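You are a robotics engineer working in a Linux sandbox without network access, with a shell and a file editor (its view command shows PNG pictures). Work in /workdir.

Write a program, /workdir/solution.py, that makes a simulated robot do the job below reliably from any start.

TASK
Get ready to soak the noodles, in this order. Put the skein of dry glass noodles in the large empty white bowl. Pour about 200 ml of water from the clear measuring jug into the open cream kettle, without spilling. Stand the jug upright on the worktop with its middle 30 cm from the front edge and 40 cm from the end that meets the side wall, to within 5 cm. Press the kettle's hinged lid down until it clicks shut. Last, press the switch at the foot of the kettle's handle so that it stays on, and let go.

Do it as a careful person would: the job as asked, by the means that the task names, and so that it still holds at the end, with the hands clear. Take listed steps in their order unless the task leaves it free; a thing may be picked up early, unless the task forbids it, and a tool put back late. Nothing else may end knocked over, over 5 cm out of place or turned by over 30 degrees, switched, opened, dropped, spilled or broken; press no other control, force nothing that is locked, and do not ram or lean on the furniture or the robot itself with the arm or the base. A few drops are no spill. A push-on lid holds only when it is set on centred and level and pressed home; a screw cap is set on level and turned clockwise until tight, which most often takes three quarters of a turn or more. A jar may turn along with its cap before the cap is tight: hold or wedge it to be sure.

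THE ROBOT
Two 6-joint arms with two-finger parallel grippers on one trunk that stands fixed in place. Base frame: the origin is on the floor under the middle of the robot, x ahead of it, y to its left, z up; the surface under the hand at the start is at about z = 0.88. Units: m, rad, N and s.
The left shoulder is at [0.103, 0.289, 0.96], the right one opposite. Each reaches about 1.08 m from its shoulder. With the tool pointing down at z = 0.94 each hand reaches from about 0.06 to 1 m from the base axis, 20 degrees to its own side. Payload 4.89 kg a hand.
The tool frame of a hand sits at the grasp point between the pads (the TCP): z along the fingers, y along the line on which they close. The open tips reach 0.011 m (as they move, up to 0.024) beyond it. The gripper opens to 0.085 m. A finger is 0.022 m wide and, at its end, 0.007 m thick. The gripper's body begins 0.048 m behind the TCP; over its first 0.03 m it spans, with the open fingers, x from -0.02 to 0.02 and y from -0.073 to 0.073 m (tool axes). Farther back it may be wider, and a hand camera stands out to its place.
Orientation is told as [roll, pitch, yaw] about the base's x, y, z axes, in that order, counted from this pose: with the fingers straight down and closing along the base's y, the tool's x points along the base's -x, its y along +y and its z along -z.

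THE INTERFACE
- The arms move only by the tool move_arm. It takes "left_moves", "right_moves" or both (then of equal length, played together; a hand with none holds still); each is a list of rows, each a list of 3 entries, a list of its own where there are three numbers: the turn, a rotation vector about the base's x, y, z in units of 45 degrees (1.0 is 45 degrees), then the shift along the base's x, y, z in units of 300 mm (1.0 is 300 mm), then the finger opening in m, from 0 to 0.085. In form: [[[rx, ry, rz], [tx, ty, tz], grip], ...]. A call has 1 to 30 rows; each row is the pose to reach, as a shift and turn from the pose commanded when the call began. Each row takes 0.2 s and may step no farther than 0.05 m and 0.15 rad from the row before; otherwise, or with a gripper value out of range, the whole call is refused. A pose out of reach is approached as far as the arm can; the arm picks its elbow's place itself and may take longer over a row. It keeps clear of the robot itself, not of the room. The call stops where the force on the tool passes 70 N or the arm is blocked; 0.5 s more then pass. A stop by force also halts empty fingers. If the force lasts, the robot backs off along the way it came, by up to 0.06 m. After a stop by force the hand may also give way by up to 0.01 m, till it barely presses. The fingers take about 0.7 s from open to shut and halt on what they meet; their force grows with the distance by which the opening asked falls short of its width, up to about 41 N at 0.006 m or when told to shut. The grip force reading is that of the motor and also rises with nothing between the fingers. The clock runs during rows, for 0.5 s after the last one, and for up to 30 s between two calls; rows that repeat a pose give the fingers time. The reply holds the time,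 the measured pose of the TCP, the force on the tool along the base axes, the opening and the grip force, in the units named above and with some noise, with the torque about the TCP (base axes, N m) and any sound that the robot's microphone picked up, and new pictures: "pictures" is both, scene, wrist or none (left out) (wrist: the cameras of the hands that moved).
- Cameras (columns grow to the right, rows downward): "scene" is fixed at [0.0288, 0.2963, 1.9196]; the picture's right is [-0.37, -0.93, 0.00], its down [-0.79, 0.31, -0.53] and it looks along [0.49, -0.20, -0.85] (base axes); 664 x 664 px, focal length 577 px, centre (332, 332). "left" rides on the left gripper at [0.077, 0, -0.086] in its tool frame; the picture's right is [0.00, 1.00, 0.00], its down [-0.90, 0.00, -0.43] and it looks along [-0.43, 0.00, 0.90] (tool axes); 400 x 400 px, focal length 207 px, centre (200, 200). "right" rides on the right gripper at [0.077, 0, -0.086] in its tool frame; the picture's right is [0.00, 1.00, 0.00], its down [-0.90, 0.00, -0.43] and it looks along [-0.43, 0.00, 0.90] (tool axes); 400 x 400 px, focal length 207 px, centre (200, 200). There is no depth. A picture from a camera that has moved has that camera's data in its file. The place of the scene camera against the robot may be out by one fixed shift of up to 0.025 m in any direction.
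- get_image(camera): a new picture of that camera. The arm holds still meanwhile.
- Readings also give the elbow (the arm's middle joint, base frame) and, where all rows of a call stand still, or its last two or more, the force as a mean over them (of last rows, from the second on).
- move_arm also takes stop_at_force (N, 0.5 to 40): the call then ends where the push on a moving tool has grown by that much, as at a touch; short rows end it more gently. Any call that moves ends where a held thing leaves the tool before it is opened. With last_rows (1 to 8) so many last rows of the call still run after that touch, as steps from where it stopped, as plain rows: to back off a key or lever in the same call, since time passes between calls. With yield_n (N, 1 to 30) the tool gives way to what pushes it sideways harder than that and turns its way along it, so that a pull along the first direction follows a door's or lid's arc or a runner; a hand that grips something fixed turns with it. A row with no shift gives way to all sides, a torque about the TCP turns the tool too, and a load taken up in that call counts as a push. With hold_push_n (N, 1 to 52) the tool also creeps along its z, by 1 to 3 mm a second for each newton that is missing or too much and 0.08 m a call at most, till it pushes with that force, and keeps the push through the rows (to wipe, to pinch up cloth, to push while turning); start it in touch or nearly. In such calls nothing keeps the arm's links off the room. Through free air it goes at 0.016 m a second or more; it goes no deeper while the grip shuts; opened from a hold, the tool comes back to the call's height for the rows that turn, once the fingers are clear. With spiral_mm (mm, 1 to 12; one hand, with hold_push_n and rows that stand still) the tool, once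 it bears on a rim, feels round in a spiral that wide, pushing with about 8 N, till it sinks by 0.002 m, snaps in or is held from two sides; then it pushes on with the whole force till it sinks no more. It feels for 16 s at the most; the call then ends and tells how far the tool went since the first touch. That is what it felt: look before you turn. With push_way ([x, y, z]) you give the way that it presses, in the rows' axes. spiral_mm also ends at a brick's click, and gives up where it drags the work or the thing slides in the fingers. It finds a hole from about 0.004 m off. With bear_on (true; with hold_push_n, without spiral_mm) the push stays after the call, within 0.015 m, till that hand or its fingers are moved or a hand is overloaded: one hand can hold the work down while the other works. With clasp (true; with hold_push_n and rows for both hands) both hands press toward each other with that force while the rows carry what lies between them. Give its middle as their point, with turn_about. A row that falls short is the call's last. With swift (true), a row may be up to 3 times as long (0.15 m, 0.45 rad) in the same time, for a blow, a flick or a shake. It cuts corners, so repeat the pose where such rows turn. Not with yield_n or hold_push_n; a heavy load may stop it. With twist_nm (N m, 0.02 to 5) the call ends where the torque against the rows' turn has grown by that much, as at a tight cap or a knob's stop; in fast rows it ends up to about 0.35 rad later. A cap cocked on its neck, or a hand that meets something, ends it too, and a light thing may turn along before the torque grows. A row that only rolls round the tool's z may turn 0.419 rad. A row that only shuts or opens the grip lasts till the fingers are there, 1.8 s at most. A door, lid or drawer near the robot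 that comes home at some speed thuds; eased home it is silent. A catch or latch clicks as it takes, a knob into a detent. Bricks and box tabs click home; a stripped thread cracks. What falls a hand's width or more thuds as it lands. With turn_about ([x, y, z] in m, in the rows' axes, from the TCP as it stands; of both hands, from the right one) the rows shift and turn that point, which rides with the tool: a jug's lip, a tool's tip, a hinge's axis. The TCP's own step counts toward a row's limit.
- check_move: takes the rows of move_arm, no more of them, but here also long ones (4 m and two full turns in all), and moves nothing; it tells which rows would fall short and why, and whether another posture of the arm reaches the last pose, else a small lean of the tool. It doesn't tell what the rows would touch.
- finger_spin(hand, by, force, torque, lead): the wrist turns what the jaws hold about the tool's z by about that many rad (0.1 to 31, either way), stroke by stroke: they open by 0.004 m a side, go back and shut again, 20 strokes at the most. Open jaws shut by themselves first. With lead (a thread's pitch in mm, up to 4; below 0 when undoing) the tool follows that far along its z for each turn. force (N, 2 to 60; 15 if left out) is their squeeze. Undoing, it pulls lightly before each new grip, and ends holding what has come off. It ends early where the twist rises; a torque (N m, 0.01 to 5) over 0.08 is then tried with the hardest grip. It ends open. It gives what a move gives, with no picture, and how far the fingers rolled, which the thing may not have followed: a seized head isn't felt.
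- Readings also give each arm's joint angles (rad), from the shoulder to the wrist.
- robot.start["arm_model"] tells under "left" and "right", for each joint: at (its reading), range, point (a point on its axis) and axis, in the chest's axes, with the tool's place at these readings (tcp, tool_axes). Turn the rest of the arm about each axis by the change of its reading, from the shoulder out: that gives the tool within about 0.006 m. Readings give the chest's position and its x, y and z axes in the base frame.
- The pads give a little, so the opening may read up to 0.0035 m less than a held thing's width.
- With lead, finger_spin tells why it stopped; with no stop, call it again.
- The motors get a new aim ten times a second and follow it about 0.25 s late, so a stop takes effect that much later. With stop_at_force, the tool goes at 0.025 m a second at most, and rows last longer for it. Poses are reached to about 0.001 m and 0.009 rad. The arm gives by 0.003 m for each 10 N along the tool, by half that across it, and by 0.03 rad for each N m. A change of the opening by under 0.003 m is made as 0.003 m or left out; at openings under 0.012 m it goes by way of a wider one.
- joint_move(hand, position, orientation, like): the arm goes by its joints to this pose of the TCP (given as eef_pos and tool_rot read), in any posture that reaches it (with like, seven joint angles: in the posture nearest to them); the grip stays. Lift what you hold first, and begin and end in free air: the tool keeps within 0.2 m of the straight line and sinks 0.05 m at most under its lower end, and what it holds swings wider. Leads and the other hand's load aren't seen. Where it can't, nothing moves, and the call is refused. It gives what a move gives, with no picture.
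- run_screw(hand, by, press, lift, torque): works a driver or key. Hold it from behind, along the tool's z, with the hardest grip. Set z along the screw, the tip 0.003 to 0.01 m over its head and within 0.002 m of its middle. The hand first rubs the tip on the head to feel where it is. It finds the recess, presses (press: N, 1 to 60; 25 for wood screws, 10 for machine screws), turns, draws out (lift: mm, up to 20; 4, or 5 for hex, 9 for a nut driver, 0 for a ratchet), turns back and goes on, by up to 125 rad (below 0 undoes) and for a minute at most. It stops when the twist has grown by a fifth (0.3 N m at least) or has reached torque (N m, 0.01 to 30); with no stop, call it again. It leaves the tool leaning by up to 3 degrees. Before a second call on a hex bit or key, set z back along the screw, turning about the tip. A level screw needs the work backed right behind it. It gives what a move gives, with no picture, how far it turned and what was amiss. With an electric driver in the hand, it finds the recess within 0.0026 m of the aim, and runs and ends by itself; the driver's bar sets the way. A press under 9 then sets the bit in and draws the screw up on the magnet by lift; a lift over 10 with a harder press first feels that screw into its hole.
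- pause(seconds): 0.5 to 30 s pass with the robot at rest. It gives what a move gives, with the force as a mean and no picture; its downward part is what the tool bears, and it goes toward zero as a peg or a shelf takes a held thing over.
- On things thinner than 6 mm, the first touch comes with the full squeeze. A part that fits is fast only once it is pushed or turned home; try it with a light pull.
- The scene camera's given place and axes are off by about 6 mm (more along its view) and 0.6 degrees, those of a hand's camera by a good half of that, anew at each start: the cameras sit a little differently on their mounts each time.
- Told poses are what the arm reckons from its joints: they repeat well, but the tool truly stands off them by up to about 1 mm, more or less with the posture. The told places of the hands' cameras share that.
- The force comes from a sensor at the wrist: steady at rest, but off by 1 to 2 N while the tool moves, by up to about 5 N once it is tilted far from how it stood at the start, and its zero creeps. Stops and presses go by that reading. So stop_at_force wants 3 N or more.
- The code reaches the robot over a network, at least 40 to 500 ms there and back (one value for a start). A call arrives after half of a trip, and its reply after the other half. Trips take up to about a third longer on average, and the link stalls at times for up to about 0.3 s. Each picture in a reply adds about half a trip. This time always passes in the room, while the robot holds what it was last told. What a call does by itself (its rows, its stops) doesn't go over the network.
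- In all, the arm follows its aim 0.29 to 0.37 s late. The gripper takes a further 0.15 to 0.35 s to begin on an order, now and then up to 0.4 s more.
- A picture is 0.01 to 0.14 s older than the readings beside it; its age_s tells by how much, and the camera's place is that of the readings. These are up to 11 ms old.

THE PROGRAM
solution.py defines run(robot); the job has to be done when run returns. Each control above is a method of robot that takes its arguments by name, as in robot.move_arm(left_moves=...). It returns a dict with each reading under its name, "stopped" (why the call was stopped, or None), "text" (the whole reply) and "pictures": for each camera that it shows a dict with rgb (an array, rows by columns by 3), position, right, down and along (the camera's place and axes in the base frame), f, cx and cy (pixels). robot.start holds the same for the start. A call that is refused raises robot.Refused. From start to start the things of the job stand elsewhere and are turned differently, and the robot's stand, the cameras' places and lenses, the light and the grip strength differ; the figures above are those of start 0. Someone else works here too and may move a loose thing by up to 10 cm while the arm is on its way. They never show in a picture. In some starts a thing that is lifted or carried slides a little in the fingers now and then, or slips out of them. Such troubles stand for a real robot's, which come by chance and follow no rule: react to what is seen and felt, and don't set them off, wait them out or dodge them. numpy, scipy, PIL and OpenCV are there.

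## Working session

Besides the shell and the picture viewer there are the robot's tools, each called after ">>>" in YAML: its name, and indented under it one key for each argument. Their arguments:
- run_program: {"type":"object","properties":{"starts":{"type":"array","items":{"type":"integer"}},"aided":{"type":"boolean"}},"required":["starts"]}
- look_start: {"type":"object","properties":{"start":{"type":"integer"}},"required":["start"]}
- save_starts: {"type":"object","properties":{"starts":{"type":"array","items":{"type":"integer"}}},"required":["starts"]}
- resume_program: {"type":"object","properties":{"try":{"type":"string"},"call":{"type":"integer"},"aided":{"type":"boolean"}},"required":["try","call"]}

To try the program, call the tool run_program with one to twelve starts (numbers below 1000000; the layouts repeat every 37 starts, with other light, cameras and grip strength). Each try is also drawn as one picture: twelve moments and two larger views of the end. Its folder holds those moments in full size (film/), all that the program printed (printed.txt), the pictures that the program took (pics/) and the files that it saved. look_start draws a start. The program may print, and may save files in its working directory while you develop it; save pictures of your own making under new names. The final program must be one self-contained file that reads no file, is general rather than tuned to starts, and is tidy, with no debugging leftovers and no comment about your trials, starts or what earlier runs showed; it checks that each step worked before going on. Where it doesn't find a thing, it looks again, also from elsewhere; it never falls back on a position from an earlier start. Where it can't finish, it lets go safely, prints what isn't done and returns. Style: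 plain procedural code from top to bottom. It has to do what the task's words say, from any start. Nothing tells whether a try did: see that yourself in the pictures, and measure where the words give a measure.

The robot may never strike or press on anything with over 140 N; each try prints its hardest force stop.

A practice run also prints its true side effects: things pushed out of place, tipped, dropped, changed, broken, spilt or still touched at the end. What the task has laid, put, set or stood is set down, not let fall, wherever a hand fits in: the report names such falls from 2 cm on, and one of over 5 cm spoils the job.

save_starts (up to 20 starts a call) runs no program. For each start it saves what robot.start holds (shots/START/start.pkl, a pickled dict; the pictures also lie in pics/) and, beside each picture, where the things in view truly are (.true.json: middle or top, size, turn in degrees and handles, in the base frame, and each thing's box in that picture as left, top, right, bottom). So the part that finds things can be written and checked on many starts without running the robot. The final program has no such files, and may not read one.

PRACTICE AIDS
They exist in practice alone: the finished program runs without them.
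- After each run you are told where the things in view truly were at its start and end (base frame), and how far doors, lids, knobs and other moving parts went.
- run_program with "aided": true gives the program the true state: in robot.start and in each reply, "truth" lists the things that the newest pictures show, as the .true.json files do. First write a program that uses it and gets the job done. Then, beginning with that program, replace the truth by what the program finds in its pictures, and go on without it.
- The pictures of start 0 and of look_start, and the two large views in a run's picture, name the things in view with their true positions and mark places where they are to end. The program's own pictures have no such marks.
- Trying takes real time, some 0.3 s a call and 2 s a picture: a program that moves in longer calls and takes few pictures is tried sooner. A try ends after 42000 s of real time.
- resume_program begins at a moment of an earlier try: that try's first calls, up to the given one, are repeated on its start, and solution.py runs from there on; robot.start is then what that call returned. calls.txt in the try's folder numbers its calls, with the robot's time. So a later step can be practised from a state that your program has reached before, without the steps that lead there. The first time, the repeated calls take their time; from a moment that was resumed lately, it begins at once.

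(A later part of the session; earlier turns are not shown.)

>>> run_program:
  starts: [74016,74017,74018,74019,74021,74022,74026,74028,74029,74034,74035,74038]

```text
start 74016: the program ran to its end; ended at 247 s after 98 calls; force stops 0; side effects: none; picture: runs/037_start74016/film.png
truly, at the start (base frame, m): skein of dry glass noodles middle [0.343, 0.314, 0.895], turned 99.0 degrees; soaking bowl middle [0.437, -0.135, 0.922], turned -74.0 degrees; measuring jug middle [0.5, 0.107, 0.952], turned 116.0 degrees; kettle middle [0.925, 0.317, 0.994], turned -70.0 degrees; worktop left of the sink top [0.45, -0.1, 0.88], turned -90.0 degrees; kettle lid middle [0.933, 0.297, 1.152], turned to 82.0 degrees (shut 0.0, open 82.0); kettle switch middle [0.842, 0.262, 0.918], turned to 0.0 degrees (shut 0.0, open 14.0)
truly, at the end (base frame, m): skein of dry glass noodles middle [0.437, -0.135, 0.926], turned 128.0 degrees; soaking bowl middle [0.437, -0.135, 0.922], turned -74.0 degrees; measuring jug middle [0.545, 0.212, 0.952], turned 107.0 degrees; kettle middle [0.925, 0.317, 0.994], turned -70.0 degrees; worktop left of the sink top [0.45, -0.1, 0.88], turned -90.0 degrees; kettle lid middle [0.916, 0.344, 1.095], turned to -0.0 degrees (shut 0.0, open 82.0); kettle switch middle [0.843, 0.263, 0.909], turned to 14.0 degrees (shut 0.0, open 14.0)
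truly, parts that move: kettle lid turns from 0 (shut) to 82 (open) degrees: 82 at the start, -0 to 82 on the way, -0 at the end; kettle switch turns from 0 (shut) to 14 (open) degrees: 0 at the start, 0 to 14 on the way, 14 at the end; induction plate heat dial turns from 210 (shut) to 0 (open) degrees: 210 at the start, 210 to 210 on the way, 210 at the end; second top drawer slides from 0 (shut) to 475 (open) mm: 0 at the start, 0 to 0 on the way, 0 at the end; kitchen scale tare button slides from 0 (shut) to 2 (open) mm: -0 at the start, -0 to -0 on the way, -0 at the end; second second drawer slides from 0 (shut) to 475 (open) mm: 0 at the start, 0 to 0 on the way, 0 at the end
198 of the jug's 279 ml went into the kettle.

start 74017: the program ran to its end; ended at 245 s after 99 calls; force stops 0; side effects: none; picture: runs/037_start74017/film.png
truly, at the start (base frame, m): skein of dry glass noodles middle [0.317, 0.274, 0.895], turned -134.0 degrees; soaking bowl middle [0.431, -0.159, 0.922], turned -81.0 degrees; measuring jug middle [0.47, 0.085, 0.952], turned 57.0 degrees; kettle middle [0.925, 0.317, 0.994], turned -70.0 degrees; worktop left of the sink top [0.45, -0.1, 0.88], turned -90.0 degrees; kettle lid middle [0.933, 0.297, 1.152], turned to 82.0 degrees (shut 0.0, open 82.0); kettle switch middle [0.842, 0.262, 0.918], turned to 0.0 degrees (shut 0.0, open 14.0)
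truly, at the end (base frame, m): skein of dry glass noodles middle [0.431, -0.16, 0.926], turned 141.0 degrees; soaking bowl middle [0.431, -0.159, 0.922], turned -81.0 degrees; measuring jug middle [0.549, 0.21, 0.952], turned 109.0 degrees; kettle middle [0.925, 0.317, 0.994], turned -70.0 degrees; kettle lid middle [0.916, 0.344, 1.095], turned to -0.0 degrees (shut 0.0, open 82.0); kettle switch middle [0.843, 0.262, 0.909], turned to 14.0 degrees (shut 0.0, open 14.0)
truly, parts that move: kettle lid turns from 0 (shut) to 82 (open) degrees: 82 at the start, -0 to 82 on the way, -0 at the end; kettle switch turns from 0 (shut) to 14 (open) degrees: 0 at the start, 0 to 14 on the way, 14 at the end; induction plate heat dial turns from 210 (shut) to 0 (open) degrees: 210 at the start, 210 to 210 on the way, 210 at the end; kitchen scale tare button slides from 0 (shut) to 2 (open) mm: -0 at the start, -0 to -0 on the way, -0 at the end
197 of the jug's 294 ml went into the kettle.

start 74018: the program ran to its end; ended at 269 s after 99 calls; force stops 0; side effects: none; picture: runs/037_start74018/film.png
truly, at the start (base frame, m): skein of dry glass noodles middle [0.509, 0.215, 0.895], turned 150.0 degrees; soaking bowl middle [0.489, -0.21, 0.922], turned 61.0 degrees; measuring jug middle [0.54, 0.012, 0.952], turned -179.0 degrees; kettle middle [1.025, 0.317, 0.994], turned -70.0 degrees; worktop left of the sink top [0.55, -0.1, 0.88], turned -90.0 degrees; kettle lid middle [1.033, 0.297, 1.152], turned to 82.0 degrees (shut 0.0, open 82.0); kettle switch middle [0.942, 0.262, 0.918], turned to 0.0 degrees (shut 0.0, open 14.0)
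truly, at the end (base frame, m): skein of dry glass noodles middle [0.489, -0.211, 0.926], turned 136.0 degrees; soaking bowl middle [0.489, -0.21, 0.922], turned 61.0 degrees; measuring jug middle [0.644, 0.206, 0.952], turned 108.0 degrees; kettle middle [1.025, 0.317, 0.994], turned -70.0 degrees; kettle lid middle [1.016, 0.344, 1.095], turned to -0.0 degrees (shut 0.0, open 82.0); kettle switch middle [0.943, 0.263, 0.909], turned to 14.0 degrees (shut 0.0, open 14.0)
truly, parts that move: kettle lid turns from 0 (shut) to 82 (open) degrees: 82 at the start, -0 to 82 on the way, -0 at the end; kettle switch turns from 0 (shut) to 14 (open) degrees: 0 at the start, 0 to 14 on the way, 14 at the end; induction plate heat dial turns from 210 (shut) to 0 (open) degrees: 210 at the start, 210 to 210 on the way, 210 at the end; kitchen scale tare button slides from 0 (shut) to 2 (open) mm: -0 at the start, -0 to -0 on the way, -0 at the end; second second drawer slides from 0 (shut) to 475 (open) mm: 0 at the start, 0 to 0 on the way, 0 at the end
199 of the jug's 267 ml went into the kettle.

start 74019: the program ran to its end; ended at 241 s after 100 calls; force stops 0; side effects: none; picture: runs/037_start74019/film.png
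truly, at the start (base frame, m): skein of dry glass noodles middle [0.416, 0.292, 0.895], turned 107.0 degrees; soaking bowl middle [0.403, -0.176, 0.922], turned -109.0 degrees; measuring jug middle [0.393, 0.1, 0.952], turned -41.0 degrees; kettle middle [0.925, 0.317, 0.994], turned -70.0 degrees; worktop left of the sink top [0.45, -0.1, 0.88], turned -90.0 degrees; kettle lid middle [0.933, 0.297, 1.152], turned to 82.0 degrees (shut 0.0, open 82.0); kettle switch middle [0.842, 0.262, 0.918], turned to 0.0 degrees (shut 0.0, open 14.0)
truly, at the end (base frame, m): skein of dry glass noodles middle [0.403, -0.18, 0.926], turned 138.0 degrees; soaking bowl middle [0.403, -0.176, 0.922], turned -109.0 degrees; measuring jug middle [0.55, 0.199, 0.952], turned 107.0 degrees; kettle middle [0.925, 0.317, 0.994], turned -70.0 degrees; worktop left of the sink top [0.45, -0.1, 0.88], turned -90.0 degrees; kettle lid middle [0.916, 0.344, 1.095], turned to -0.0 degrees (shut 0.0, open 82.0); kettle switch middle [0.843, 0.262, 0.909], turned to 14.0 degrees (shut 0.0, open 14.0)
truly, parts that move: kettle lid turns from 0 (shut) to 82 (open) degrees: 82 at the start, -0 to 82 on the way, -0 at the end; kettle switch turns from 0 (shut) to 14 (open) degrees: 0 at the start, 0 to 14 on the way, 14 at the end; induction plate heat dial turns from 210 (shut) to 0 (open) degrees: 210 at the start, 210 to 210 on the way, 210 at the end; kitchen scale tare button slides from 0 (shut) to 2 (open) mm: -0 at the start, -0 to -0 on the way, -0 at the end
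197 of the jug's 260 ml went into the kettle.

start 74021: the program ran to its end; ended at 253 s after 99 calls; force stops 0; side effects: none; picture: runs/037_start74021/film.png
truly, at the start (base frame, m): skein of dry glass noodles middle [0.435, 0.358, 0.895], turned -101.0 degrees; soaking bowl middle [0.441, -0.143, 0.922], turned -89.0 degrees; measuring jug middle [0.592, 0.263, 0.952], turned 0.0 degrees; kettle middle [0.925, 0.367, 0.994], turned -70.0 degrees; worktop left of the sink top [0.45, -0.05, 0.88], turned -90.0 degrees; kettle lid middle [0.933, 0.347, 1.152], turned to 82.0 degrees (shut 0.0, open 82.0); kettle switch middle [0.842, 0.312, 0.918], turned to 0.0 degrees (shut 0.0, open 14.0)
truly, at the end (base frame, m): skein of dry glass noodles middle [0.441, -0.144, 0.926], turned 139.0 degrees; soaking bowl middle [0.441, -0.143, 0.922], turned -89.0 degrees; measuring jug middle [0.546, 0.262, 0.952], turned 108.0 degrees; kettle middle [0.925, 0.367, 0.994], turned -70.0 degrees; worktop left of the sink top [0.45, -0.05, 0.88], turned -90.0 degrees; kettle lid middle [0.916, 0.394, 1.095], turned to -0.0 degrees (shut 0.0, open 82.0); kettle switch middle [0.843, 0.312, 0.909], turned to 14.0 degrees (shut 0.0, open 14.0)
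truly, parts that move: kettle lid turns from 0 (shut) to 82 (open) degrees: 82 at the start, -0 to 82 on the way, -0 at the end; kettle switch turns from 0 (shut) to 14 (open) degrees: 0 at the start, 0 to 14 on the way, 14 at the end; induction plate heat dial turns from 210 (shut) to 0 (open) degrees: 210 at the start, 210 to 210 on the way, 210 at the end; kitchen scale tare button slides from 0 (shut) to 2 (open) mm: -0 at the start, -0 to -0 on the way, -0 at the end
202 of the jug's 308 ml went into the kettle.

start 74022: the program ran to its end; ended at 252 s after 99 calls; force stops 0; side effects: none; picture: runs/037_start74022/film.png
truly, at the start (base frame, m): skein of dry glass noodles middle [0.468, 0.337, 0.895], turned 133.0 degrees; soaking bowl middle [0.502, -0.247, 0.922], turned -137.0 degrees; measuring jug middle [0.44, 0.021, 0.952], turned -133.0 degrees; kettle middle [0.975, 0.367, 0.994], turned -70.0 degrees; worktop left of the sink top [0.5, -0.05, 0.88], turned -90.0 degrees; kettle lid middle [0.983, 0.347, 1.152], turned to 82.0 degrees (shut 0.0, open 82.0); kettle switch middle [0.892, 0.312, 0.918], turned to 0.0 degrees (shut 0.0, open 14.0)
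truly, at the end (base frame, m): skein of dry glass noodles middle [0.502, -0.247, 0.926], turned 133.0 degrees; soaking bowl middle [0.502, -0.247, 0.922], turned -137.0 degrees; measuring jug middle [0.598, 0.257, 0.952], turned 109.0 degrees; kettle middle [0.975, 0.367, 0.994], turned -70.0 degrees; worktop left of the sink top [0.5, -0.05, 0.88], turned -90.0 degrees; kettle lid middle [0.966, 0.394, 1.095], turned to -0.0 degrees (shut 0.0, open 82.0); kettle switch middle [0.893, 0.313, 0.909], turned to 14.0 degrees (shut 0.0, open 14.0)
truly, parts that move: kettle lid turns from 0 (shut) to 82 (open) degrees: 82 at the start, -0 to 82 on the way, -0 at the end; kettle switch turns from 0 (shut) to 14 (open) degrees: 0 at the start, 0 to 14 on the way, 14 at the end; induction plate heat dial turns from 210 (shut) to 0 (open) degrees: 210 at the start, 210 to 210 on the way, 210 at the end; kitchen scale tare button slides from 0 (shut) to 2 (open) mm: -0 at the start, -0 to -0 on the way, -0 at the end
190 of the jug's 279 ml went into the kettle.

start 74026: the program ran to its end; ended at 281 s after 100 calls; force stops 0; side effects: none; picture: runs/037_start74026/film.png
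truly, at the start (base frame, m): skein of dry glass noodles middle [0.35, 0.284, 0.895], turned 74.0 degrees; soaking bowl middle [0.529, -0.286, 0.922], turned 154.0 degrees; measuring jug middle [0.521, 0.152, 0.952], turned -127.0 degrees; kettle middle [0.975, 0.317, 0.994], turned -70.0 degrees; worktop left of the sink top [0.5, -0.1, 0.88], turned -90.0 degrees; kettle lid middle [0.983, 0.297, 1.152], turned to 82.0 degrees (shut 0.0, open 82.0); kettle switch middle [0.892, 0.262, 0.918], turned to 0.0 degrees (shut 0.0, open 14.0)
truly, at the end (base frame, m): skein of dry glass noodles middle [0.528, -0.286, 0.926], turned -2.0 degrees; soaking bowl middle [0.529, -0.286, 0.922], turned 154.0 degrees; measuring jug middle [0.598, 0.208, 0.952], turned 107.0 degrees; kettle middle [0.975, 0.317, 0.994], turned -70.0 degrees; worktop left of the sink top [0.5, -0.1, 0.88], turned -90.0 degrees; kettle lid middle [0.966, 0.344, 1.095], turned to -0.0 degrees (shut 0.0, open 82.0); kettle switch middle [0.893, 0.262, 0.909], turned to 14.0 degrees (shut 0.0, open 14.0)
truly, parts that move: kettle lid turns from 0 (shut) to 82 (open) degrees: 82 at the start, -0 to 82 on the way, -0 at the end; kettle switch turns from 0 (shut) to 14 (open) degrees: 0 at the start, 0 to 14 on the way, 14 at the end; induction plate heat dial turns from 210 (shut) to 0 (open) degrees: 210 at the start, 210 to 210 on the way, 210 at the end; kitchen scale tare button slides from 0 (shut) to 2 (open) mm: -0 at the start, -0 to -0 on the way, -0 at the end
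200 of the jug's 304 ml went into the kettle.

start 74028: the program ran to its end; ended at 254 s after 100 calls; force stops 0; side effects: none; picture: runs/037_start74028/film.png
truly, at the start (base frame, m): skein of dry glass noodles middle [0.434, 0.272, 0.895], turned 105.0 degrees; soaking bowl middle [0.441, -0.194, 0.922], turned -110.0 degrees; measuring jug middle [0.614, 0.071, 0.952], turned -77.0 degrees; kettle middle [1.025, 0.317, 0.994], turned -70.0 degrees; worktop left of the sink top [0.55, -0.1, 0.88], turned -90.0 degrees; kettle lid middle [1.033, 0.297, 1.152], turned to 82.0 degrees (shut 0.0, open 82.0); kettle switch middle [0.942, 0.262, 0.918], turned to 0.0 degrees (shut 0.0, open 14.0)
truly, at the end (base frame, m): skein of dry glass noodles middle [0.44, -0.195, 0.926], turned 135.0 degrees; soaking bowl middle [0.441, -0.194, 0.922], turned -110.0 degrees; measuring jug middle [0.646, 0.206, 0.952], turned 108.0 degrees; kettle middle [1.025, 0.317, 0.994], turned -70.0 degrees; worktop left of the sink top [0.55, -0.1, 0.88], turned -90.0 degrees; kettle lid middle [1.016, 0.344, 1.095], turned to -0.0 degrees (shut 0.0, open 82.0); kettle switch middle [0.943, 0.263, 0.909], turned to 14.0 degrees (shut 0.0, open 14.0)
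truly, parts that move: kettle lid turns from 0 (shut) to 82 (open) degrees: 82 at the start, -0 to 82 on the way, -0 at the end; kettle switch turns from 0 (shut) to 14 (open) degrees: 0 at the start, 0 to 14 on the way, 14 at the end; induction plate heat dial turns from 210 (shut) to 0 (open) degrees: 210 at the start, 210 to 210 on the way, 210 at the end; second top drawer slides from 0 (shut) to 475 (open) mm: 0 at the start, 0 to 0 on the way, 0 at the end; kitchen scale tare button slides from 0 (shut) to 2 (open) mm: -0 at the start, -0 to -0 on the way, -0 at the end; second second drawer slides from 0 (shut) to 475 (open) mm: 0 at the start, 0 to 0 on the way, 0 at the end
203 of the jug's 296 ml went into the kettle.

start 74029: the program ran to its end; ended at 249 s after 100 calls; force stops 0; side effects: none; picture: runs/037_start74029/film.png
truly, at the start (base frame, m): skein of dry glass noodles middle [0.316, 0.298, 0.895], turned 66.0 degrees; soaking bowl middle [0.371, -0.03, 0.922], turned 90.0 degrees; measuring jug middle [0.496, 0.304, 0.952], turned -80.0 degrees; kettle middle [0.925, 0.367, 0.994], turned -70.0 degrees; worktop left of the sink top [0.45, -0.05, 0.88], turned -90.0 degrees; kettle lid middle [0.933, 0.347, 1.152], turned to 82.0 degrees (shut 0.0, open 82.0); kettle switch middle [0.842, 0.312, 0.918], turned to 0.0 degrees (shut 0.0, open 14.0)
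truly, at the end (base frame, m): skein of dry glass noodles middle [0.369, -0.029, 0.926], turned -45.0 degrees; soaking bowl middle [0.371, -0.03, 0.922], turned 90.0 degrees; measuring jug middle [0.548, 0.261, 0.952], turned 108.0 degrees; kettle middle [0.925, 0.367, 0.994], turned -70.0 degrees; worktop left of the sink top [0.45, -0.05, 0.88], turned -90.0 degrees; kettle lid middle [0.916, 0.394, 1.095], turned to -0.0 degrees (shut 0.0, open 82.0); kettle switch middle [0.843, 0.312, 0.909], turned to 14.0 degrees (shut 0.0, open 14.0)
truly, parts that move: kettle lid turns from 0 (shut) to 82 (open) degrees: 82 at the start, -0 to 82 on the way, -0 at the end; kettle switch turns from 0 (shut) to 14 (open) degrees: 0 at the start, 0 to 14 on the way, 14 at the end; induction plate heat dial turns from 210 (shut) to 0 (open) degrees: 210 at the start, 210 to 210 on the way, 210 at the end; kitchen scale tare button slides from 0 (shut) to 2 (open) mm: -0 at the start, -0 to -0 on the way, -0 at the end
191 of the jug's 277 ml went into the kettle.

start 74034: the program ran to its end; ended at 238 s after 100 calls; force stops 0; side effects: none; picture: runs/037_start74034/film.png
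truly, at the start (base frame, m): skein of dry glass noodles middle [0.417, 0.119, 0.895], turned -172.0 degrees; soaking bowl middle [0.385, -0.134, 0.922], turned 94.0 degrees; measuring jug middle [0.491, 0.306, 0.952], turned -107.0 degrees; kettle middle [0.925, 0.317, 0.994], turned -70.0 degrees; worktop left of the sink top [0.45, -0.1, 0.88], turned -90.0 degrees; kettle lid middle [0.933, 0.297, 1.152], turned to 82.0 degrees (shut 0.0, open 82.0); kettle switch middle [0.842, 0.262, 0.918], turned to 0.0 degrees (shut 0.0, open 14.0)
truly, at the end (base frame, m): skein of dry glass noodles middle [0.384, -0.133, 0.926], turned 130.0 degrees; soaking bowl middle [0.384, -0.134, 0.922], turned 95.0 degrees; measuring jug middle [0.548, 0.211, 0.952], turned 108.0 degrees; kettle middle [0.925, 0.317, 0.994], turned -70.0 degrees; worktop left of the sink top [0.45, -0.1, 0.88], turned -90.0 degrees; kettle lid middle [0.916, 0.344, 1.095], turned to -0.0 degrees (shut 0.0, open 82.0); kettle switch middle [0.843, 0.262, 0.909], turned to 14.0 degrees (shut 0.0, open 14.0)
truly, parts that move: kettle lid turns from 0 (shut) to 82 (open) degrees: 82 at the start, -0 to 82 on the way, -0 at the end; kettle switch turns from 0 (shut) to 14 (open) degrees: 0 at the start, 0 to 14 on the way, 14 at the end; induction plate heat dial turns from 210 (shut) to 0 (open) degrees: 210 at the start, 210 to 210 on the way, 210 at the end; kitchen scale tare button slides from 0 (shut) to 2 (open) mm: -0 at the start, -0 to -0 on the way, -0 at the end
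192 of the jug's 266 ml went into the kettle.

start 74035: the program ran to its end; ended at 245 s after 99 calls; force stops 0; side effects: none; picture: runs/037_start74035/film.png
truly, at the start (base frame, m): skein of dry glass noodles middle [0.53, 0.329, 0.895], turned 36.0 degrees; soaking bowl middle [0.385, -0.29, 0.922], turned 38.0 degrees; measuring jug middle [0.453, 0.162, 0.952], turned -165.0 degrees; kettle middle [0.925, 0.317, 0.994], turned -70.0 degrees; worktop left of the sink top [0.45, -0.1, 0.88], turned -90.0 degrees; kettle lid middle [0.933, 0.297, 1.152], turned to 82.0 degrees (shut 0.0, open 82.0); kettle switch middle [0.842, 0.262, 0.918], turned to 0.0 degrees (shut 0.0, open 14.0)
truly, at the end (base frame, m): skein of dry glass noodles middle [0.384, -0.289, 0.926], turned -55.0 degrees; soaking bowl middle [0.385, -0.29, 0.922], turned 38.0 degrees; measuring jug middle [0.545, 0.209, 0.952], turned 109.0 degrees; kettle middle [0.925, 0.317, 0.994], turned -70.0 degrees; worktop left of the sink top [0.45, -0.1, 0.88], turned -90.0 degrees; kettle lid middle [0.916, 0.344, 1.095], turned to -0.0 degrees (shut 0.0, open 82.0); kettle switch middle [0.843, 0.262, 0.909], turned to 14.0 degrees (shut 0.0, open 14.0)
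truly, parts that move: kettle lid turns from 0 (shut) to 82 (open) degrees: 82 at the start, -0 to 82 on the way, -0 at the end; kettle switch turns from 0 (shut) to 14 (open) degrees: 0 at the start, 0 to 14 on the way, 14 at the end; induction plate heat dial turns from 210 (shut) to 0 (open) degrees: 210 at the start, 210 to 210 on the way, 210 at the end; kitchen scale tare button slides from 0 (shut) to 2 (open) mm: -0 at the start, -0 to -0 on the way, -0 at the end
198 of the jug's 303 ml went into the kettle.

start 74038: the program ran to its end; ended at 234 s after 99 calls; force stops 0; side effects: none; picture: runs/037_start74038/film.png
truly, at the start (base frame, m): skein of dry glass noodles middle [0.592, 0.178, 0.895], turned -15.0 degrees; soaking bowl middle [0.445, -0.26, 0.922], turned 169.0 degrees; measuring jug middle [0.328, 0.042, 0.952], turned -136.0 degrees; kettle middle [0.925, 0.317, 0.994], turned -70.0 degrees; worktop left of the sink top [0.45, -0.1, 0.88], turned -90.0 degrees; kettle lid middle [0.933, 0.297, 1.152], turned to 82.0 degrees (shut 0.0, open 82.0); kettle switch middle [0.842, 0.262, 0.918], turned to 0.0 degrees (shut 0.0, open 14.0)
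truly, at the end (base frame, m): skein of dry glass noodles middle [0.446, -0.26, 0.926], turned -47.0 degrees; soaking bowl middle [0.445, -0.26, 0.922], turned 169.0 degrees; measuring jug middle [0.549, 0.21, 0.952], turned 108.0 degrees; kettle middle [0.925, 0.317, 0.994], turned -70.0 degrees; worktop left of the sink top [0.45, -0.1, 0.88], turned -90.0 degrees; kettle lid middle [0.916, 0.344, 1.095], turned to -0.0 degrees (shut 0.0, open 82.0); kettle switch middle [0.843, 0.262, 0.909], turned to 14.0 degrees (shut 0.0, open 14.0)
truly, parts that move: kettle lid turns from 0 (shut) to 82 (open) degrees: 82 at the start, -0 to 82 on the way, -0 at the end; kettle switch turns from 0 (shut) to 14 (open) degrees: 0 at the start, 0 to 14 on the way, 14 at the end; induction plate heat dial turns from 210 (shut) to 0 (open) degrees: 210 at the start, 210 to 210 on the way, 210 at the end; kitchen scale tare button slides from 0 (shut) to 2 (open) mm: -0 at the start, -0 to -0 on the way, -0 at the end; second top drawer slides from 0 (shut) to 475 (open) mm: 0 at the start, 0 to 0 on the way, 0 at the end
199 of the jug's 306 ml went into the kettle.
```

View /workdir/runs/037_start74038/film.png

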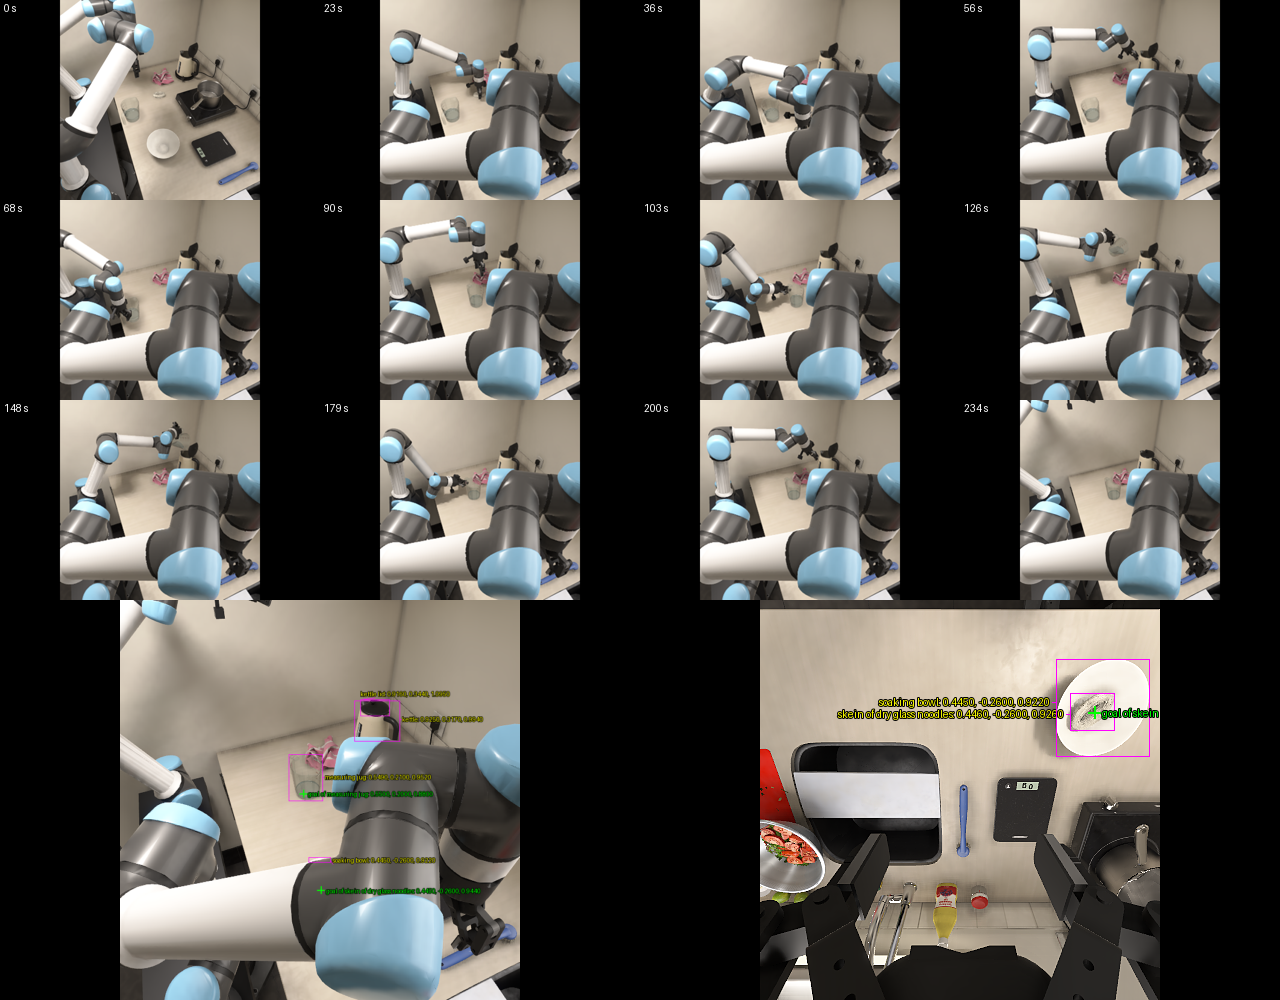

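>>> run_program:
  starts: [74050,74057]

```text
start 74050: the simulator could not run this start; take another

start 74057: the program ran to its end; ended at 239 s after 99 calls; force stops 0; side effects: none; picture: runs/038_start74057/film.png
truly, at the start (base frame, m): skein of dry glass noodles middle [0.43, 0.249, 0.895], turned 119.0 degrees; soaking bowl middle [0.345, -0.246, 0.922], turned 68.0 degrees; measuring jug middle [0.462, 0.004, 0.952], turned -179.0 degrees; kettle middle [0.925, 0.317, 0.994], turned -70.0 degrees; worktop left of the sink top [0.45, -0.1, 0.88], turned -90.0 degrees; kettle lid middle [0.933, 0.297, 1.152], turned to 82.0 degrees (shut 0.0, open 82.0); kettle switch middle [0.842, 0.262, 0.918], turned to 0.0 degrees (shut 0.0, open 14.0)
truly, at the end (base frame, m): skein of dry glass noodles middle [0.344, -0.246, 0.926], turned 119.0 degrees; soaking bowl middle [0.345, -0.246, 0.922], turned 68.0 degrees; measuring jug middle [0.548, 0.206, 0.952], turned 109.0 degrees; kettle middle [0.925, 0.317, 0.994], turned -70.0 degrees; worktop left of the sink top [0.45, -0.1, 0.88], turned -90.0 degrees; kettle lid middle [0.916, 0.344, 1.095], turned to -0.0 degrees (shut 0.0, open 82.0); kettle switch middle [0.843, 0.262, 0.909], turned to 14.0 degrees (shut 0.0, open 14.0)
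truly, parts that move: kettle lid turns from 0 (shut) to 82 (open) degrees: 82 at the start, -0 to 82 on the way, -0 at the end; kettle switch turns from 0 (shut) to 14 (open) degrees: 0 at the start, 0 to 14 on the way, 14 at the end; induction plate heat dial turns from 210 (shut) to 0 (open) degrees: 210 at the start, 210 to 210 on the way, 210 at the end; kitchen scale tare button slides from 0 (shut) to 2 (open) mm: -0 at the start, -0 to -0 on the way, -0 at the end
199 of the jug's 276 ml went into the kettle.
```

```bash
cd /workdir && md5sum solution.py && cp solution.py dev/final_v2.py && grep -c "DEV" solution.py; ls runs | tail -3
```

```text
8990d6b200367ba977032a6f619fc5f1  solution.py
0
037_start74035
037_start74038
038_start74057
```

>>> run_program:
  starts: [74087,74124,74161,74043,74048,74051,74060,74061,74062,74064,74067,74068]

```text
start 74087: the simulator could not run this start; take another

start 74124: the simulator could not run this start; take another

start 74161: the simulator could not run this start; take another

start 74043: the program ran to its end; ended at 323 s after 141 calls; force stops 0; side effects: none; picture: runs/039_start74043/film.png
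truly, at the start (base frame, m): skein of dry glass noodles middle [0.313, 0.241, 0.895], turned 134.0 degrees; soaking bowl middle [0.329, -0.149, 0.922], turned 14.0 degrees; measuring jug middle [0.445, 0.259, 0.952], turned -91.0 degrees; kettle middle [0.925, 0.317, 0.994], turned -70.0 degrees; worktop left of the sink top [0.45, -0.1, 0.88], turned -90.0 degrees; kettle lid middle [0.933, 0.297, 1.152], turned to 82.0 degrees (shut 0.0, open 82.0); kettle switch middle [0.842, 0.262, 0.918], turned to 0.0 degrees (shut 0.0, open 14.0)
truly, at the end (base frame, m): skein of dry glass noodles middle [0.334, -0.151, 0.924], turned 154.0 degrees; soaking bowl middle [0.329, -0.149, 0.922], turned 14.0 degrees; measuring jug middle [0.545, 0.209, 0.952], turned 110.0 degrees; kettle middle [0.925, 0.317, 0.994], turned -70.0 degrees; worktop left of the sink top [0.45, -0.1, 0.88], turned -90.0 degrees; kettle lid middle [0.916, 0.344, 1.095], turned to -0.0 degrees (shut 0.0, open 82.0); kettle switch middle [0.843, 0.263, 0.909], turned to 14.0 degrees (shut 0.0, open 14.0)
truly, parts that move: kettle lid turns from 0 (shut) to 82 (open) degrees: 82 at the start, -0 to 82 on the way, -0 at the end; kettle switch turns from 0 (shut) to 14 (open) degrees: 0 at the start, 0 to 14 on the way, 14 at the end; kitchen scale tare button slides from 0 (shut) to 2 (open) mm: -0 at the start, -0 to -0 on the way, -0 at the end; induction plate heat dial turns from 210 (shut) to 0 (open) degrees: 210 at the start, 210 to 210 on the way, 210 at the end
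204 of the jug's 283 ml went into the kettle.

start 74048: the program ran to its end; ended at 249 s after 99 calls; force stops 0; side effects: none; picture: runs/039_start74048/film.png
truly, at the start (base frame, m): skein of dry glass noodles middle [0.357, 0.324, 0.895], turned 141.0 degrees; soaking bowl middle [0.336, -0.131, 0.922], turned -163.0 degrees; measuring jug middle [0.407, 0.114, 0.952], turned 100.0 degrees; kettle middle [0.925, 0.317, 0.994], turned -70.0 degrees; worktop left of the sink top [0.45, -0.1, 0.88], turned -90.0 degrees; kettle lid middle [0.933, 0.297, 1.152], turned to 82.0 degrees (shut 0.0, open 82.0); kettle switch middle [0.842, 0.262, 0.918], turned to 0.0 degrees (shut 0.0, open 14.0)
truly, at the end (base frame, m): skein of dry glass noodles middle [0.336, -0.131, 0.926], turned 125.0 degrees; soaking bowl middle [0.336, -0.131, 0.922], turned -163.0 degrees; measuring jug middle [0.545, 0.203, 0.952], turned 105.0 degrees; kettle middle [0.925, 0.317, 0.994], turned -70.0 degrees; worktop left of the sink top [0.45, -0.1, 0.88], turned -90.0 degrees; kettle lid middle [0.916, 0.344, 1.095], turned to -0.0 degrees (shut 0.0, open 82.0); kettle switch middle [0.843, 0.263, 0.909], turned to 14.0 degrees (shut 0.0, open 14.0)
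truly, parts that move: kettle lid turns from 0 (shut) to 82 (open) degrees: 82 at the start, -0 to 82 on the way, -0 at the end; kettle switch turns from 0 (shut) to 14 (open) degrees: 0 at the start, 0 to 14 on the way, 14 at the end; induction plate heat dial turns from 210 (shut) to 0 (open) degrees: 210 at the start, 210 to 210 on the way, 210 at the end; kitchen scale tare button slides from 0 (shut) to 2 (open) mm: -0 at the start, -0 to -0 on the way, -0 at the end; second second drawer slides from 0 (shut) to 475 (open) mm: 0 at the start, 0 to 0 on the way, 0 at the end
195 of the jug's 295 ml went into the kettle.

start 74051: the program ran to its end; ended at 277 s after 100 calls; force stops 0; side effects: none; picture: runs/039_start74051/film.png
truly, at the start (base frame, m): skein of dry glass noodles middle [0.521, 0.32, 0.895], turned -164.0 degrees; soaking bowl middle [0.469, -0.145, 0.922], turned -20.0 degrees; measuring jug middle [0.523, 0.156, 0.952], turned -69.0 degrees; kettle middle [1.025, 0.317, 0.994], turned -70.0 degrees; worktop left of the sink top [0.55, -0.1, 0.88], turned -90.0 degrees; kettle lid middle [1.033, 0.297, 1.152], turned to 82.0 degrees (shut 0.0, open 82.0); kettle switch middle [0.942, 0.262, 0.918], turned to 0.0 degrees (shut 0.0, open 14.0)
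truly, at the end (base frame, m): skein of dry glass noodles middle [0.469, -0.143, 0.926], turned 138.0 degrees; soaking bowl middle [0.469, -0.145, 0.922], turned -20.0 degrees; measuring jug middle [0.644, 0.211, 0.952], turned 108.0 degrees; kettle middle [1.025, 0.317, 0.994], turned -70.0 degrees; worktop left of the sink top [0.55, -0.1, 0.88], turned -90.0 degrees; kettle lid middle [1.016, 0.344, 1.095], turned to -0.0 degrees (shut 0.0, open 82.0); kettle switch middle [0.943, 0.262, 0.909], turned to 14.0 degrees (shut 0.0, open 14.0)
truly, parts that move: kettle lid turns from 0 (shut) to 82 (open) degrees: 82 at the start, -0 to 82 on the way, -0 at the end; kettle switch turns from 0 (shut) to 14 (open) degrees: 0 at the start, 0 to 14 on the way, 14 at the end; kitchen scale tare button slides from 0 (shut) to 2 (open) mm: -0 at the start, -0 to -0 on the way, -0 at the end; induction plate heat dial turns from 210 (shut) to 0 (open) degrees: 210 at the start, 210 to 210 on the way, 210 at the end; second second drawer slides from 0 (shut) to 475 (open) mm: 0 at the start, 0 to 0 on the way, 0 at the end
196 of the jug's 295 ml went into the kettle.

start 74060: the program ran to its end; ended at 243 s after 99 calls; force stops 0; side effects: none; picture: runs/039_start74060/film.png
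truly, at the start (base frame, m): skein of dry glass noodles middle [0.309, 0.161, 0.895], turned -4.0 degrees; soaking bowl middle [0.343, -0.089, 0.922], turned 75.0 degrees; measuring jug middle [0.46, 0.28, 0.952], turned -11.0 degrees; kettle middle [0.925, 0.367, 0.994], turned -70.0 degrees; worktop left of the sink top [0.45, -0.05, 0.88], turned -90.0 degrees; kettle lid middle [0.933, 0.347, 1.152], turned to 82.0 degrees (shut 0.0, open 82.0); kettle switch middle [0.842, 0.312, 0.918], turned to 0.0 degrees (shut 0.0, open 14.0)
truly, at the end (base frame, m): skein of dry glass noodles middle [0.342, -0.088, 0.926], turned -49.0 degrees; soaking bowl middle [0.343, -0.089, 0.922], turned 75.0 degrees; measuring jug middle [0.544, 0.257, 0.952], turned 108.0 degrees; kettle middle [0.925, 0.367, 0.994], turned -70.0 degrees; worktop left of the sink top [0.45, -0.05, 0.88], turned -90.0 degrees; kettle lid middle [0.916, 0.394, 1.095], turned to -0.0 degrees (shut 0.0, open 82.0); kettle switch middle [0.843, 0.313, 0.909], turned to 14.0 degrees (shut 0.0, open 14.0)
truly, parts that move: kettle lid turns from 0 (shut) to 82 (open) degrees: 82 at the start, -0 to 82 on the way, -0 at the end; kettle switch turns from 0 (shut) to 14 (open) degrees: 0 at the start, 0 to 14 on the way, 14 at the end; induction plate heat dial turns from 210 (shut) to 0 (open) degrees: 210 at the start, 210 to 210 on the way, 210 at the end; kitchen scale tare button slides from 0 (shut) to 2 (open) mm: -0 at the start, -0 to -0 on the way, -0 at the end
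195 of the jug's 266 ml went into the kettle.

start 74061: the program ran to its end; ended at 268 s after 100 calls; force stops 0; side effects: none; picture: runs/039_start74061/film.png
truly, at the start (base frame, m): skein of dry glass noodles middle [0.325, 0.282, 0.895], turned 22.0 degrees; soaking bowl middle [0.444, -0.365, 0.922], turned -124.0 degrees; measuring jug middle [0.428, 0.049, 0.952], turned -4.0 degrees; kettle middle [0.925, 0.317, 0.994], turned -70.0 degrees; worktop left of the sink top [0.45, -0.1, 0.88], turned -90.0 degrees; kettle lid middle [0.933, 0.297, 1.152], turned to 82.0 degrees (shut 0.0, open 82.0); kettle switch middle [0.842, 0.262, 0.918], turned to 0.0 degrees (shut 0.0, open 14.0)
truly, at the end (base frame, m): skein of dry glass noodles middle [0.442, -0.365, 0.926], turned -7.0 degrees; soaking bowl middle [0.444, -0.365, 0.922], turned -124.0 degrees; measuring jug middle [0.548, 0.207, 0.952], turned 108.0 degrees; kettle middle [0.925, 0.317, 0.994], turned -70.0 degrees; worktop left of the sink top [0.45, -0.1, 0.88], turned -90.0 degrees; kettle lid middle [0.916, 0.344, 1.095], turned to -0.0 degrees (shut 0.0, open 82.0); kettle switch middle [0.843, 0.262, 0.909], turned to 14.0 degrees (shut 0.0, open 14.0)
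truly, parts that move: kettle lid turns from 0 (shut) to 82 (open) degrees: 82 at the start, -0 to 82 on the way, -0 at the end; kettle switch turns from 0 (shut) to 14 (open) degrees: 0 at the start, 0 to 14 on the way, 14 at the end; induction plate heat dial turns from 210 (shut) to 0 (open) degrees: 210 at the start, 210 to 210 on the way, 210 at the end; kitchen scale tare button slides from 0 (shut) to 2 (open) mm: -0 at the start, -0 to -0 on the way, -0 at the end
198 of the jug's 305 ml went into the kettle.

start 74062: the program ran to its end; ended at 234 s after 98 calls; force stops 0; side effects: none; picture: runs/039_start74062/film.png
truly, at the start (base frame, m): skein of dry glass noodles middle [0.532, 0.322, 0.895], turned -8.0 degrees; soaking bowl middle [0.456, -0.223, 0.922], turned -116.0 degrees; measuring jug middle [0.477, 0.117, 0.952], turned 53.0 degrees; kettle middle [0.925, 0.367, 0.994], turned -70.0 degrees; worktop left of the sink top [0.45, -0.05, 0.88], turned -90.0 degrees; kettle lid middle [0.933, 0.347, 1.152], turned to 82.0 degrees (shut 0.0, open 82.0); kettle switch middle [0.842, 0.312, 0.918], turned to 0.0 degrees (shut 0.0, open 14.0)
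truly, at the end (base frame, m): skein of dry glass noodles middle [0.456, -0.222, 0.926], turned -54.0 degrees; soaking bowl middle [0.456, -0.223, 0.922], turned -116.0 degrees; measuring jug middle [0.546, 0.26, 0.952], turned 107.0 degrees; kettle middle [0.925, 0.367, 0.994], turned -70.0 degrees; kettle lid middle [0.916, 0.394, 1.095], turned to -0.0 degrees (shut 0.0, open 82.0); kettle switch middle [0.843, 0.312, 0.909], turned to 14.0 degrees (shut 0.0, open 14.0)
truly, parts that move: kettle lid turns from 0 (shut) to 82 (open) degrees: 82 at the start, -0 to 82 on the way, -0 at the end; kettle switch turns from 0 (shut) to 14 (open) degrees: 0 at the start, 0 to 14 on the way, 14 at the end; induction plate heat dial turns from 210 (shut) to 0 (open) degrees: 210 at the start, 210 to 210 on the way, 210 at the end; kitchen scale tare button slides from 0 (shut) to 2 (open) mm: -0 at the start, -0 to -0 on the way, -0 at the end
193 of the jug's 284 ml went into the kettle.

start 74064: the program ran to its end; ended at 263 s after 99 calls; force stops 0; side effects: none; picture: runs/039_start74064/film.png
truly, at the start (base frame, m): skein of dry glass noodles middle [0.42, 0.07, 0.895], turned 128.0 degrees; soaking bowl middle [0.446, -0.14, 0.922], turned -77.0 degrees; measuring jug middle [0.432, 0.328, 0.952], turned 75.0 degrees; kettle middle [0.975, 0.317, 0.994], turned -70.0 degrees; worktop left of the sink top [0.5, -0.1, 0.88], turned -90.0 degrees; kettle lid middle [0.983, 0.297, 1.152], turned to 82.0 degrees (shut 0.0, open 82.0); kettle switch middle [0.892, 0.262, 0.918], turned to 0.0 degrees (shut 0.0, open 14.0)
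truly, at the end (base frame, m): skein of dry glass noodles middle [0.446, -0.14, 0.925], turned 23.0 degrees; soaking bowl middle [0.446, -0.14, 0.922], turned -77.0 degrees; measuring jug middle [0.597, 0.207, 0.952], turned 108.0 degrees; kettle middle [0.975, 0.317, 0.994], turned -70.0 degrees; worktop left of the sink top [0.5, -0.1, 0.88], turned -90.0 degrees; kettle lid middle [0.966, 0.344, 1.095], turned to -0.0 degrees (shut 0.0, open 82.0); kettle switch middle [0.893, 0.262, 0.909], turned to 14.0 degrees (shut 0.0, open 14.0)
truly, parts that move: kettle lid turns from 0 (shut) to 82 (open) degrees: 82 at the start, -0 to 82 on the way, -0 at the end; kettle switch turns from 0 (shut) to 14 (open) degrees: 0 at the start, 0 to 14 on the way, 14 at the end; induction plate heat dial turns from 210 (shut) to 0 (open) degrees: 210 at the start, 210 to 210 on the way, 210 at the end; kitchen scale tare button slides from 0 (shut) to 2 (open) mm: -0 at the start, -0 to -0 on the way, -0 at the end
204 of the jug's 306 ml went into the kettle.

start 74067: the program ran to its end; ended at 247 s after 100 calls; force stops 0; side effects: none; picture: runs/039_start74067/film.png
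truly, at the start (base frame, m): skein of dry glass noodles middle [0.338, 0.312, 0.895], turned -179.0 degrees; soaking bowl middle [0.462, -0.115, 0.922], turned 6.0 degrees; measuring jug middle [0.566, 0.227, 0.952], turned -74.0 degrees; kettle middle [0.975, 0.317, 0.994], turned -70.0 degrees; worktop left of the sink top [0.5, -0.1, 0.88], turned -90.0 degrees; kettle lid middle [0.983, 0.297, 1.152], turned to 82.0 degrees (shut 0.0, open 82.0); kettle switch middle [0.892, 0.262, 0.918], turned to 0.0 degrees (shut 0.0, open 14.0)
truly, at the end (base frame, m): skein of dry glass noodles middle [0.462, -0.115, 0.926], turned 136.0 degrees; soaking bowl middle [0.462, -0.115, 0.922], turned 6.0 degrees; measuring jug middle [0.595, 0.207, 0.952], turned 108.0 degrees; kettle middle [0.975, 0.317, 0.994], turned -70.0 degrees; kettle lid middle [0.966, 0.344, 1.095], turned to -0.0 degrees (shut 0.0, open 82.0); kettle switch middle [0.893, 0.263, 0.909], turned to 14.0 degrees (shut 0.0, open 14.0)
truly, parts that move: kettle lid turns from 0 (shut) to 82 (open) degrees: 82 at the start, -0 to 82 on the way, -0 at the end; kettle switch turns from 0 (shut) to 14 (open) degrees: 0 at the start, 0 to 14 on the way, 14 at the end; induction plate heat dial turns from 210 (shut) to 0 (open) degrees: 210 at the start, 210 to 210 on the way, 210 at the end; kitchen scale tare button slides from 0 (shut) to 2 (open) mm: -0 at the start, -0 to -0 on the way, -0 at the end
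199 of the jug's 282 ml went into the kettle.

start 74068: the program ran to its end; ended at 240 s after 98 calls; force stops 0; side effects: none; picture: runs/039_start74068/film.png
truly, at the start (base frame, m): skein of dry glass noodles middle [0.368, 0.227, 0.895], turned -21.0 degrees; soaking bowl middle [0.341, -0.041, 0.922], turned -66.0 degrees; measuring jug middle [0.5, 0.257, 0.952], turned 90.0 degrees; kettle middle [0.925, 0.367, 0.994], turned -70.0 degrees; worktop left of the sink top [0.45, -0.05, 0.88], turned -90.0 degrees; kettle lid middle [0.933, 0.347, 1.152], turned to 82.0 degrees (shut 0.0, open 82.0); kettle switch middle [0.842, 0.312, 0.918], turned to 0.0 degrees (shut 0.0, open 14.0)
truly, at the end (base frame, m): soaking bowl middle [0.341, -0.041, 0.922], turned -66.0 degrees; measuring jug middle [0.547, 0.257, 0.952], turned 109.0 degrees; kettle middle [0.925, 0.367, 0.994], turned -70.0 degrees; kettle lid middle [0.916, 0.394, 1.095], turned to -0.0 degrees (shut 0.0, open 82.0); kettle switch middle [0.843, 0.313, 0.909], turned to 14.0 degrees (shut 0.0, open 14.0)
truly, parts that move: kettle lid turns from 0 (shut) to 82 (open) degrees: 82 at the start, -0 to 82 on the way, -0 at the end; kettle switch turns from 0 (shut) to 14 (open) degrees: 0 at the start, 0 to 14 on the way, 14 at the end; induction plate heat dial turns from 210 (shut) to 0 (open) degrees: 210 at the start, 210 to 210 on the way, 210 at the end; kitchen scale tare button slides from 0 (shut) to 2 (open) mm: -0 at the start, -0 to -0 on the way, -0 at the end
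205 of the jug's 299 ml went into the kettle.
```

```bash
cd /workdir && cut -c1-170 runs/039_start74043/calls.txt | head -90; ls runs/039_start74043/pics | grep png | tr '\n' ' '; echo; ls runs/039_start74068/pics | grep png | tr '\n' ' '
```

```text
1 4.5 s move_arm
2 10.0 s move_arm
3 10.1 s get_image
4 11.3 s move_arm
5 13.9 s move_arm
6 13.9 s get_image
7 18.9 s move_arm
8 19.0 s get_image
9 22.0 s move_arm
10 24.8 s move_arm
11 26.6 s move_arm
12 29.2 s move_arm
13 30.8 s pause
14 31.8 s pause
15 34.0 s move_arm
16 34.1 s get_image
17 35.7 s move_arm
18 38.7 s move_arm
19 38.8 s get_image
20 42.0 s move_arm
21 42.1 s get_image
22 43.7 s move_arm
23 46.3 s move_arm
24 46.3 s get_image
25 51.4 s move_arm
26 51.4 s get_image
27 54.5 s move_arm
28 57.2 s move_arm
29 59.0 s move_arm
30 62.1 s move_arm
31 63.7 s pause
32 64.8 s pause
33 66.0 s move_arm
34 68.2 s move_arm
35 68.2 s get_image
36 69.7 s move_arm
37 72.7 s move_arm
38 72.8 s get_image
39 75.8 s move_arm
40 75.9 s get_image
41 77.5 s move_arm
42 80.1 s move_arm
43 80.1 s get_image
44 85.1 s move_arm
45 85.2 s get_image
46 88.2 s move_arm
47 91.0 s move_arm
48 92.8 s move_arm
49 94.9 s move_arm
50 96.5 s pause
51 97.5 s pause
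52 98.7 s move_arm
53 101.1 s move_arm
54 104.9 s move_arm
55 105.0 s get_image
56 105.1 s get_image
57 109.0 s move_arm
58 109.1 s get_image
59 114.0 s move_arm
60 114.1 s get_image
61 115.9 s move_arm
62 117.8 s move_arm
63 117.8 s get_image
64 118.9 s move_arm
65 120.5 s move_arm
66 126.0 s move_arm
67 126.1 s get_image
68 127.4 s move_arm
69 130.3 s move_arm
70 130.4 s get_image
71 134.6 s move_arm
72 134.7 s get_image
73 136.1 s move_arm
74 139.2 s move_arm
75 141.4 s move_arm
76 148.1 s move_arm
77 154.9 s move_arm
78 161.6 s move_arm
79 162.8 s move_arm
80 165.7 s move_arm
81 167.0 s move_arm
82 168.4 s move_arm
83 172.8 s move_arm
84 172.9 s get_image
85 175.6 s move_arm
86 176.8 s move_arm
87 180.4 s move_arm
88 180.4 s get_image
89 182.7 s move_arm
90 183.6 s move_arm
000_left.png 000_right.png 000_scene.png 004_left.png 007_left.png 010_left.png 020_left.png 024_left.png 026_left.png 030_left.png 033_left.png 044_left.png 048_left.png 051_left.png 054_left.png 057_left.png 070_left.png 071_left.png 073_left.png 076_left.png 079_left.png 084_left.png 088_left.png 091_left.png 106_left.png 110_left.png 114_left.png 121_left.png 146_left.png 151_left.png 154_left.png 164_left.png 171_left.png 
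000_left.png 000_right.png 000_scene.png 004_left.png 007_left.png 010_left.png 022_left.png 024_left.png 029_left.png 035_left.png 038_left.png 041_left.png 053_left.png 058_left.png 061_left.png 069_left.png 096_left.png 101_left.png 105_left.png 115_left.png 122_left.png 
```

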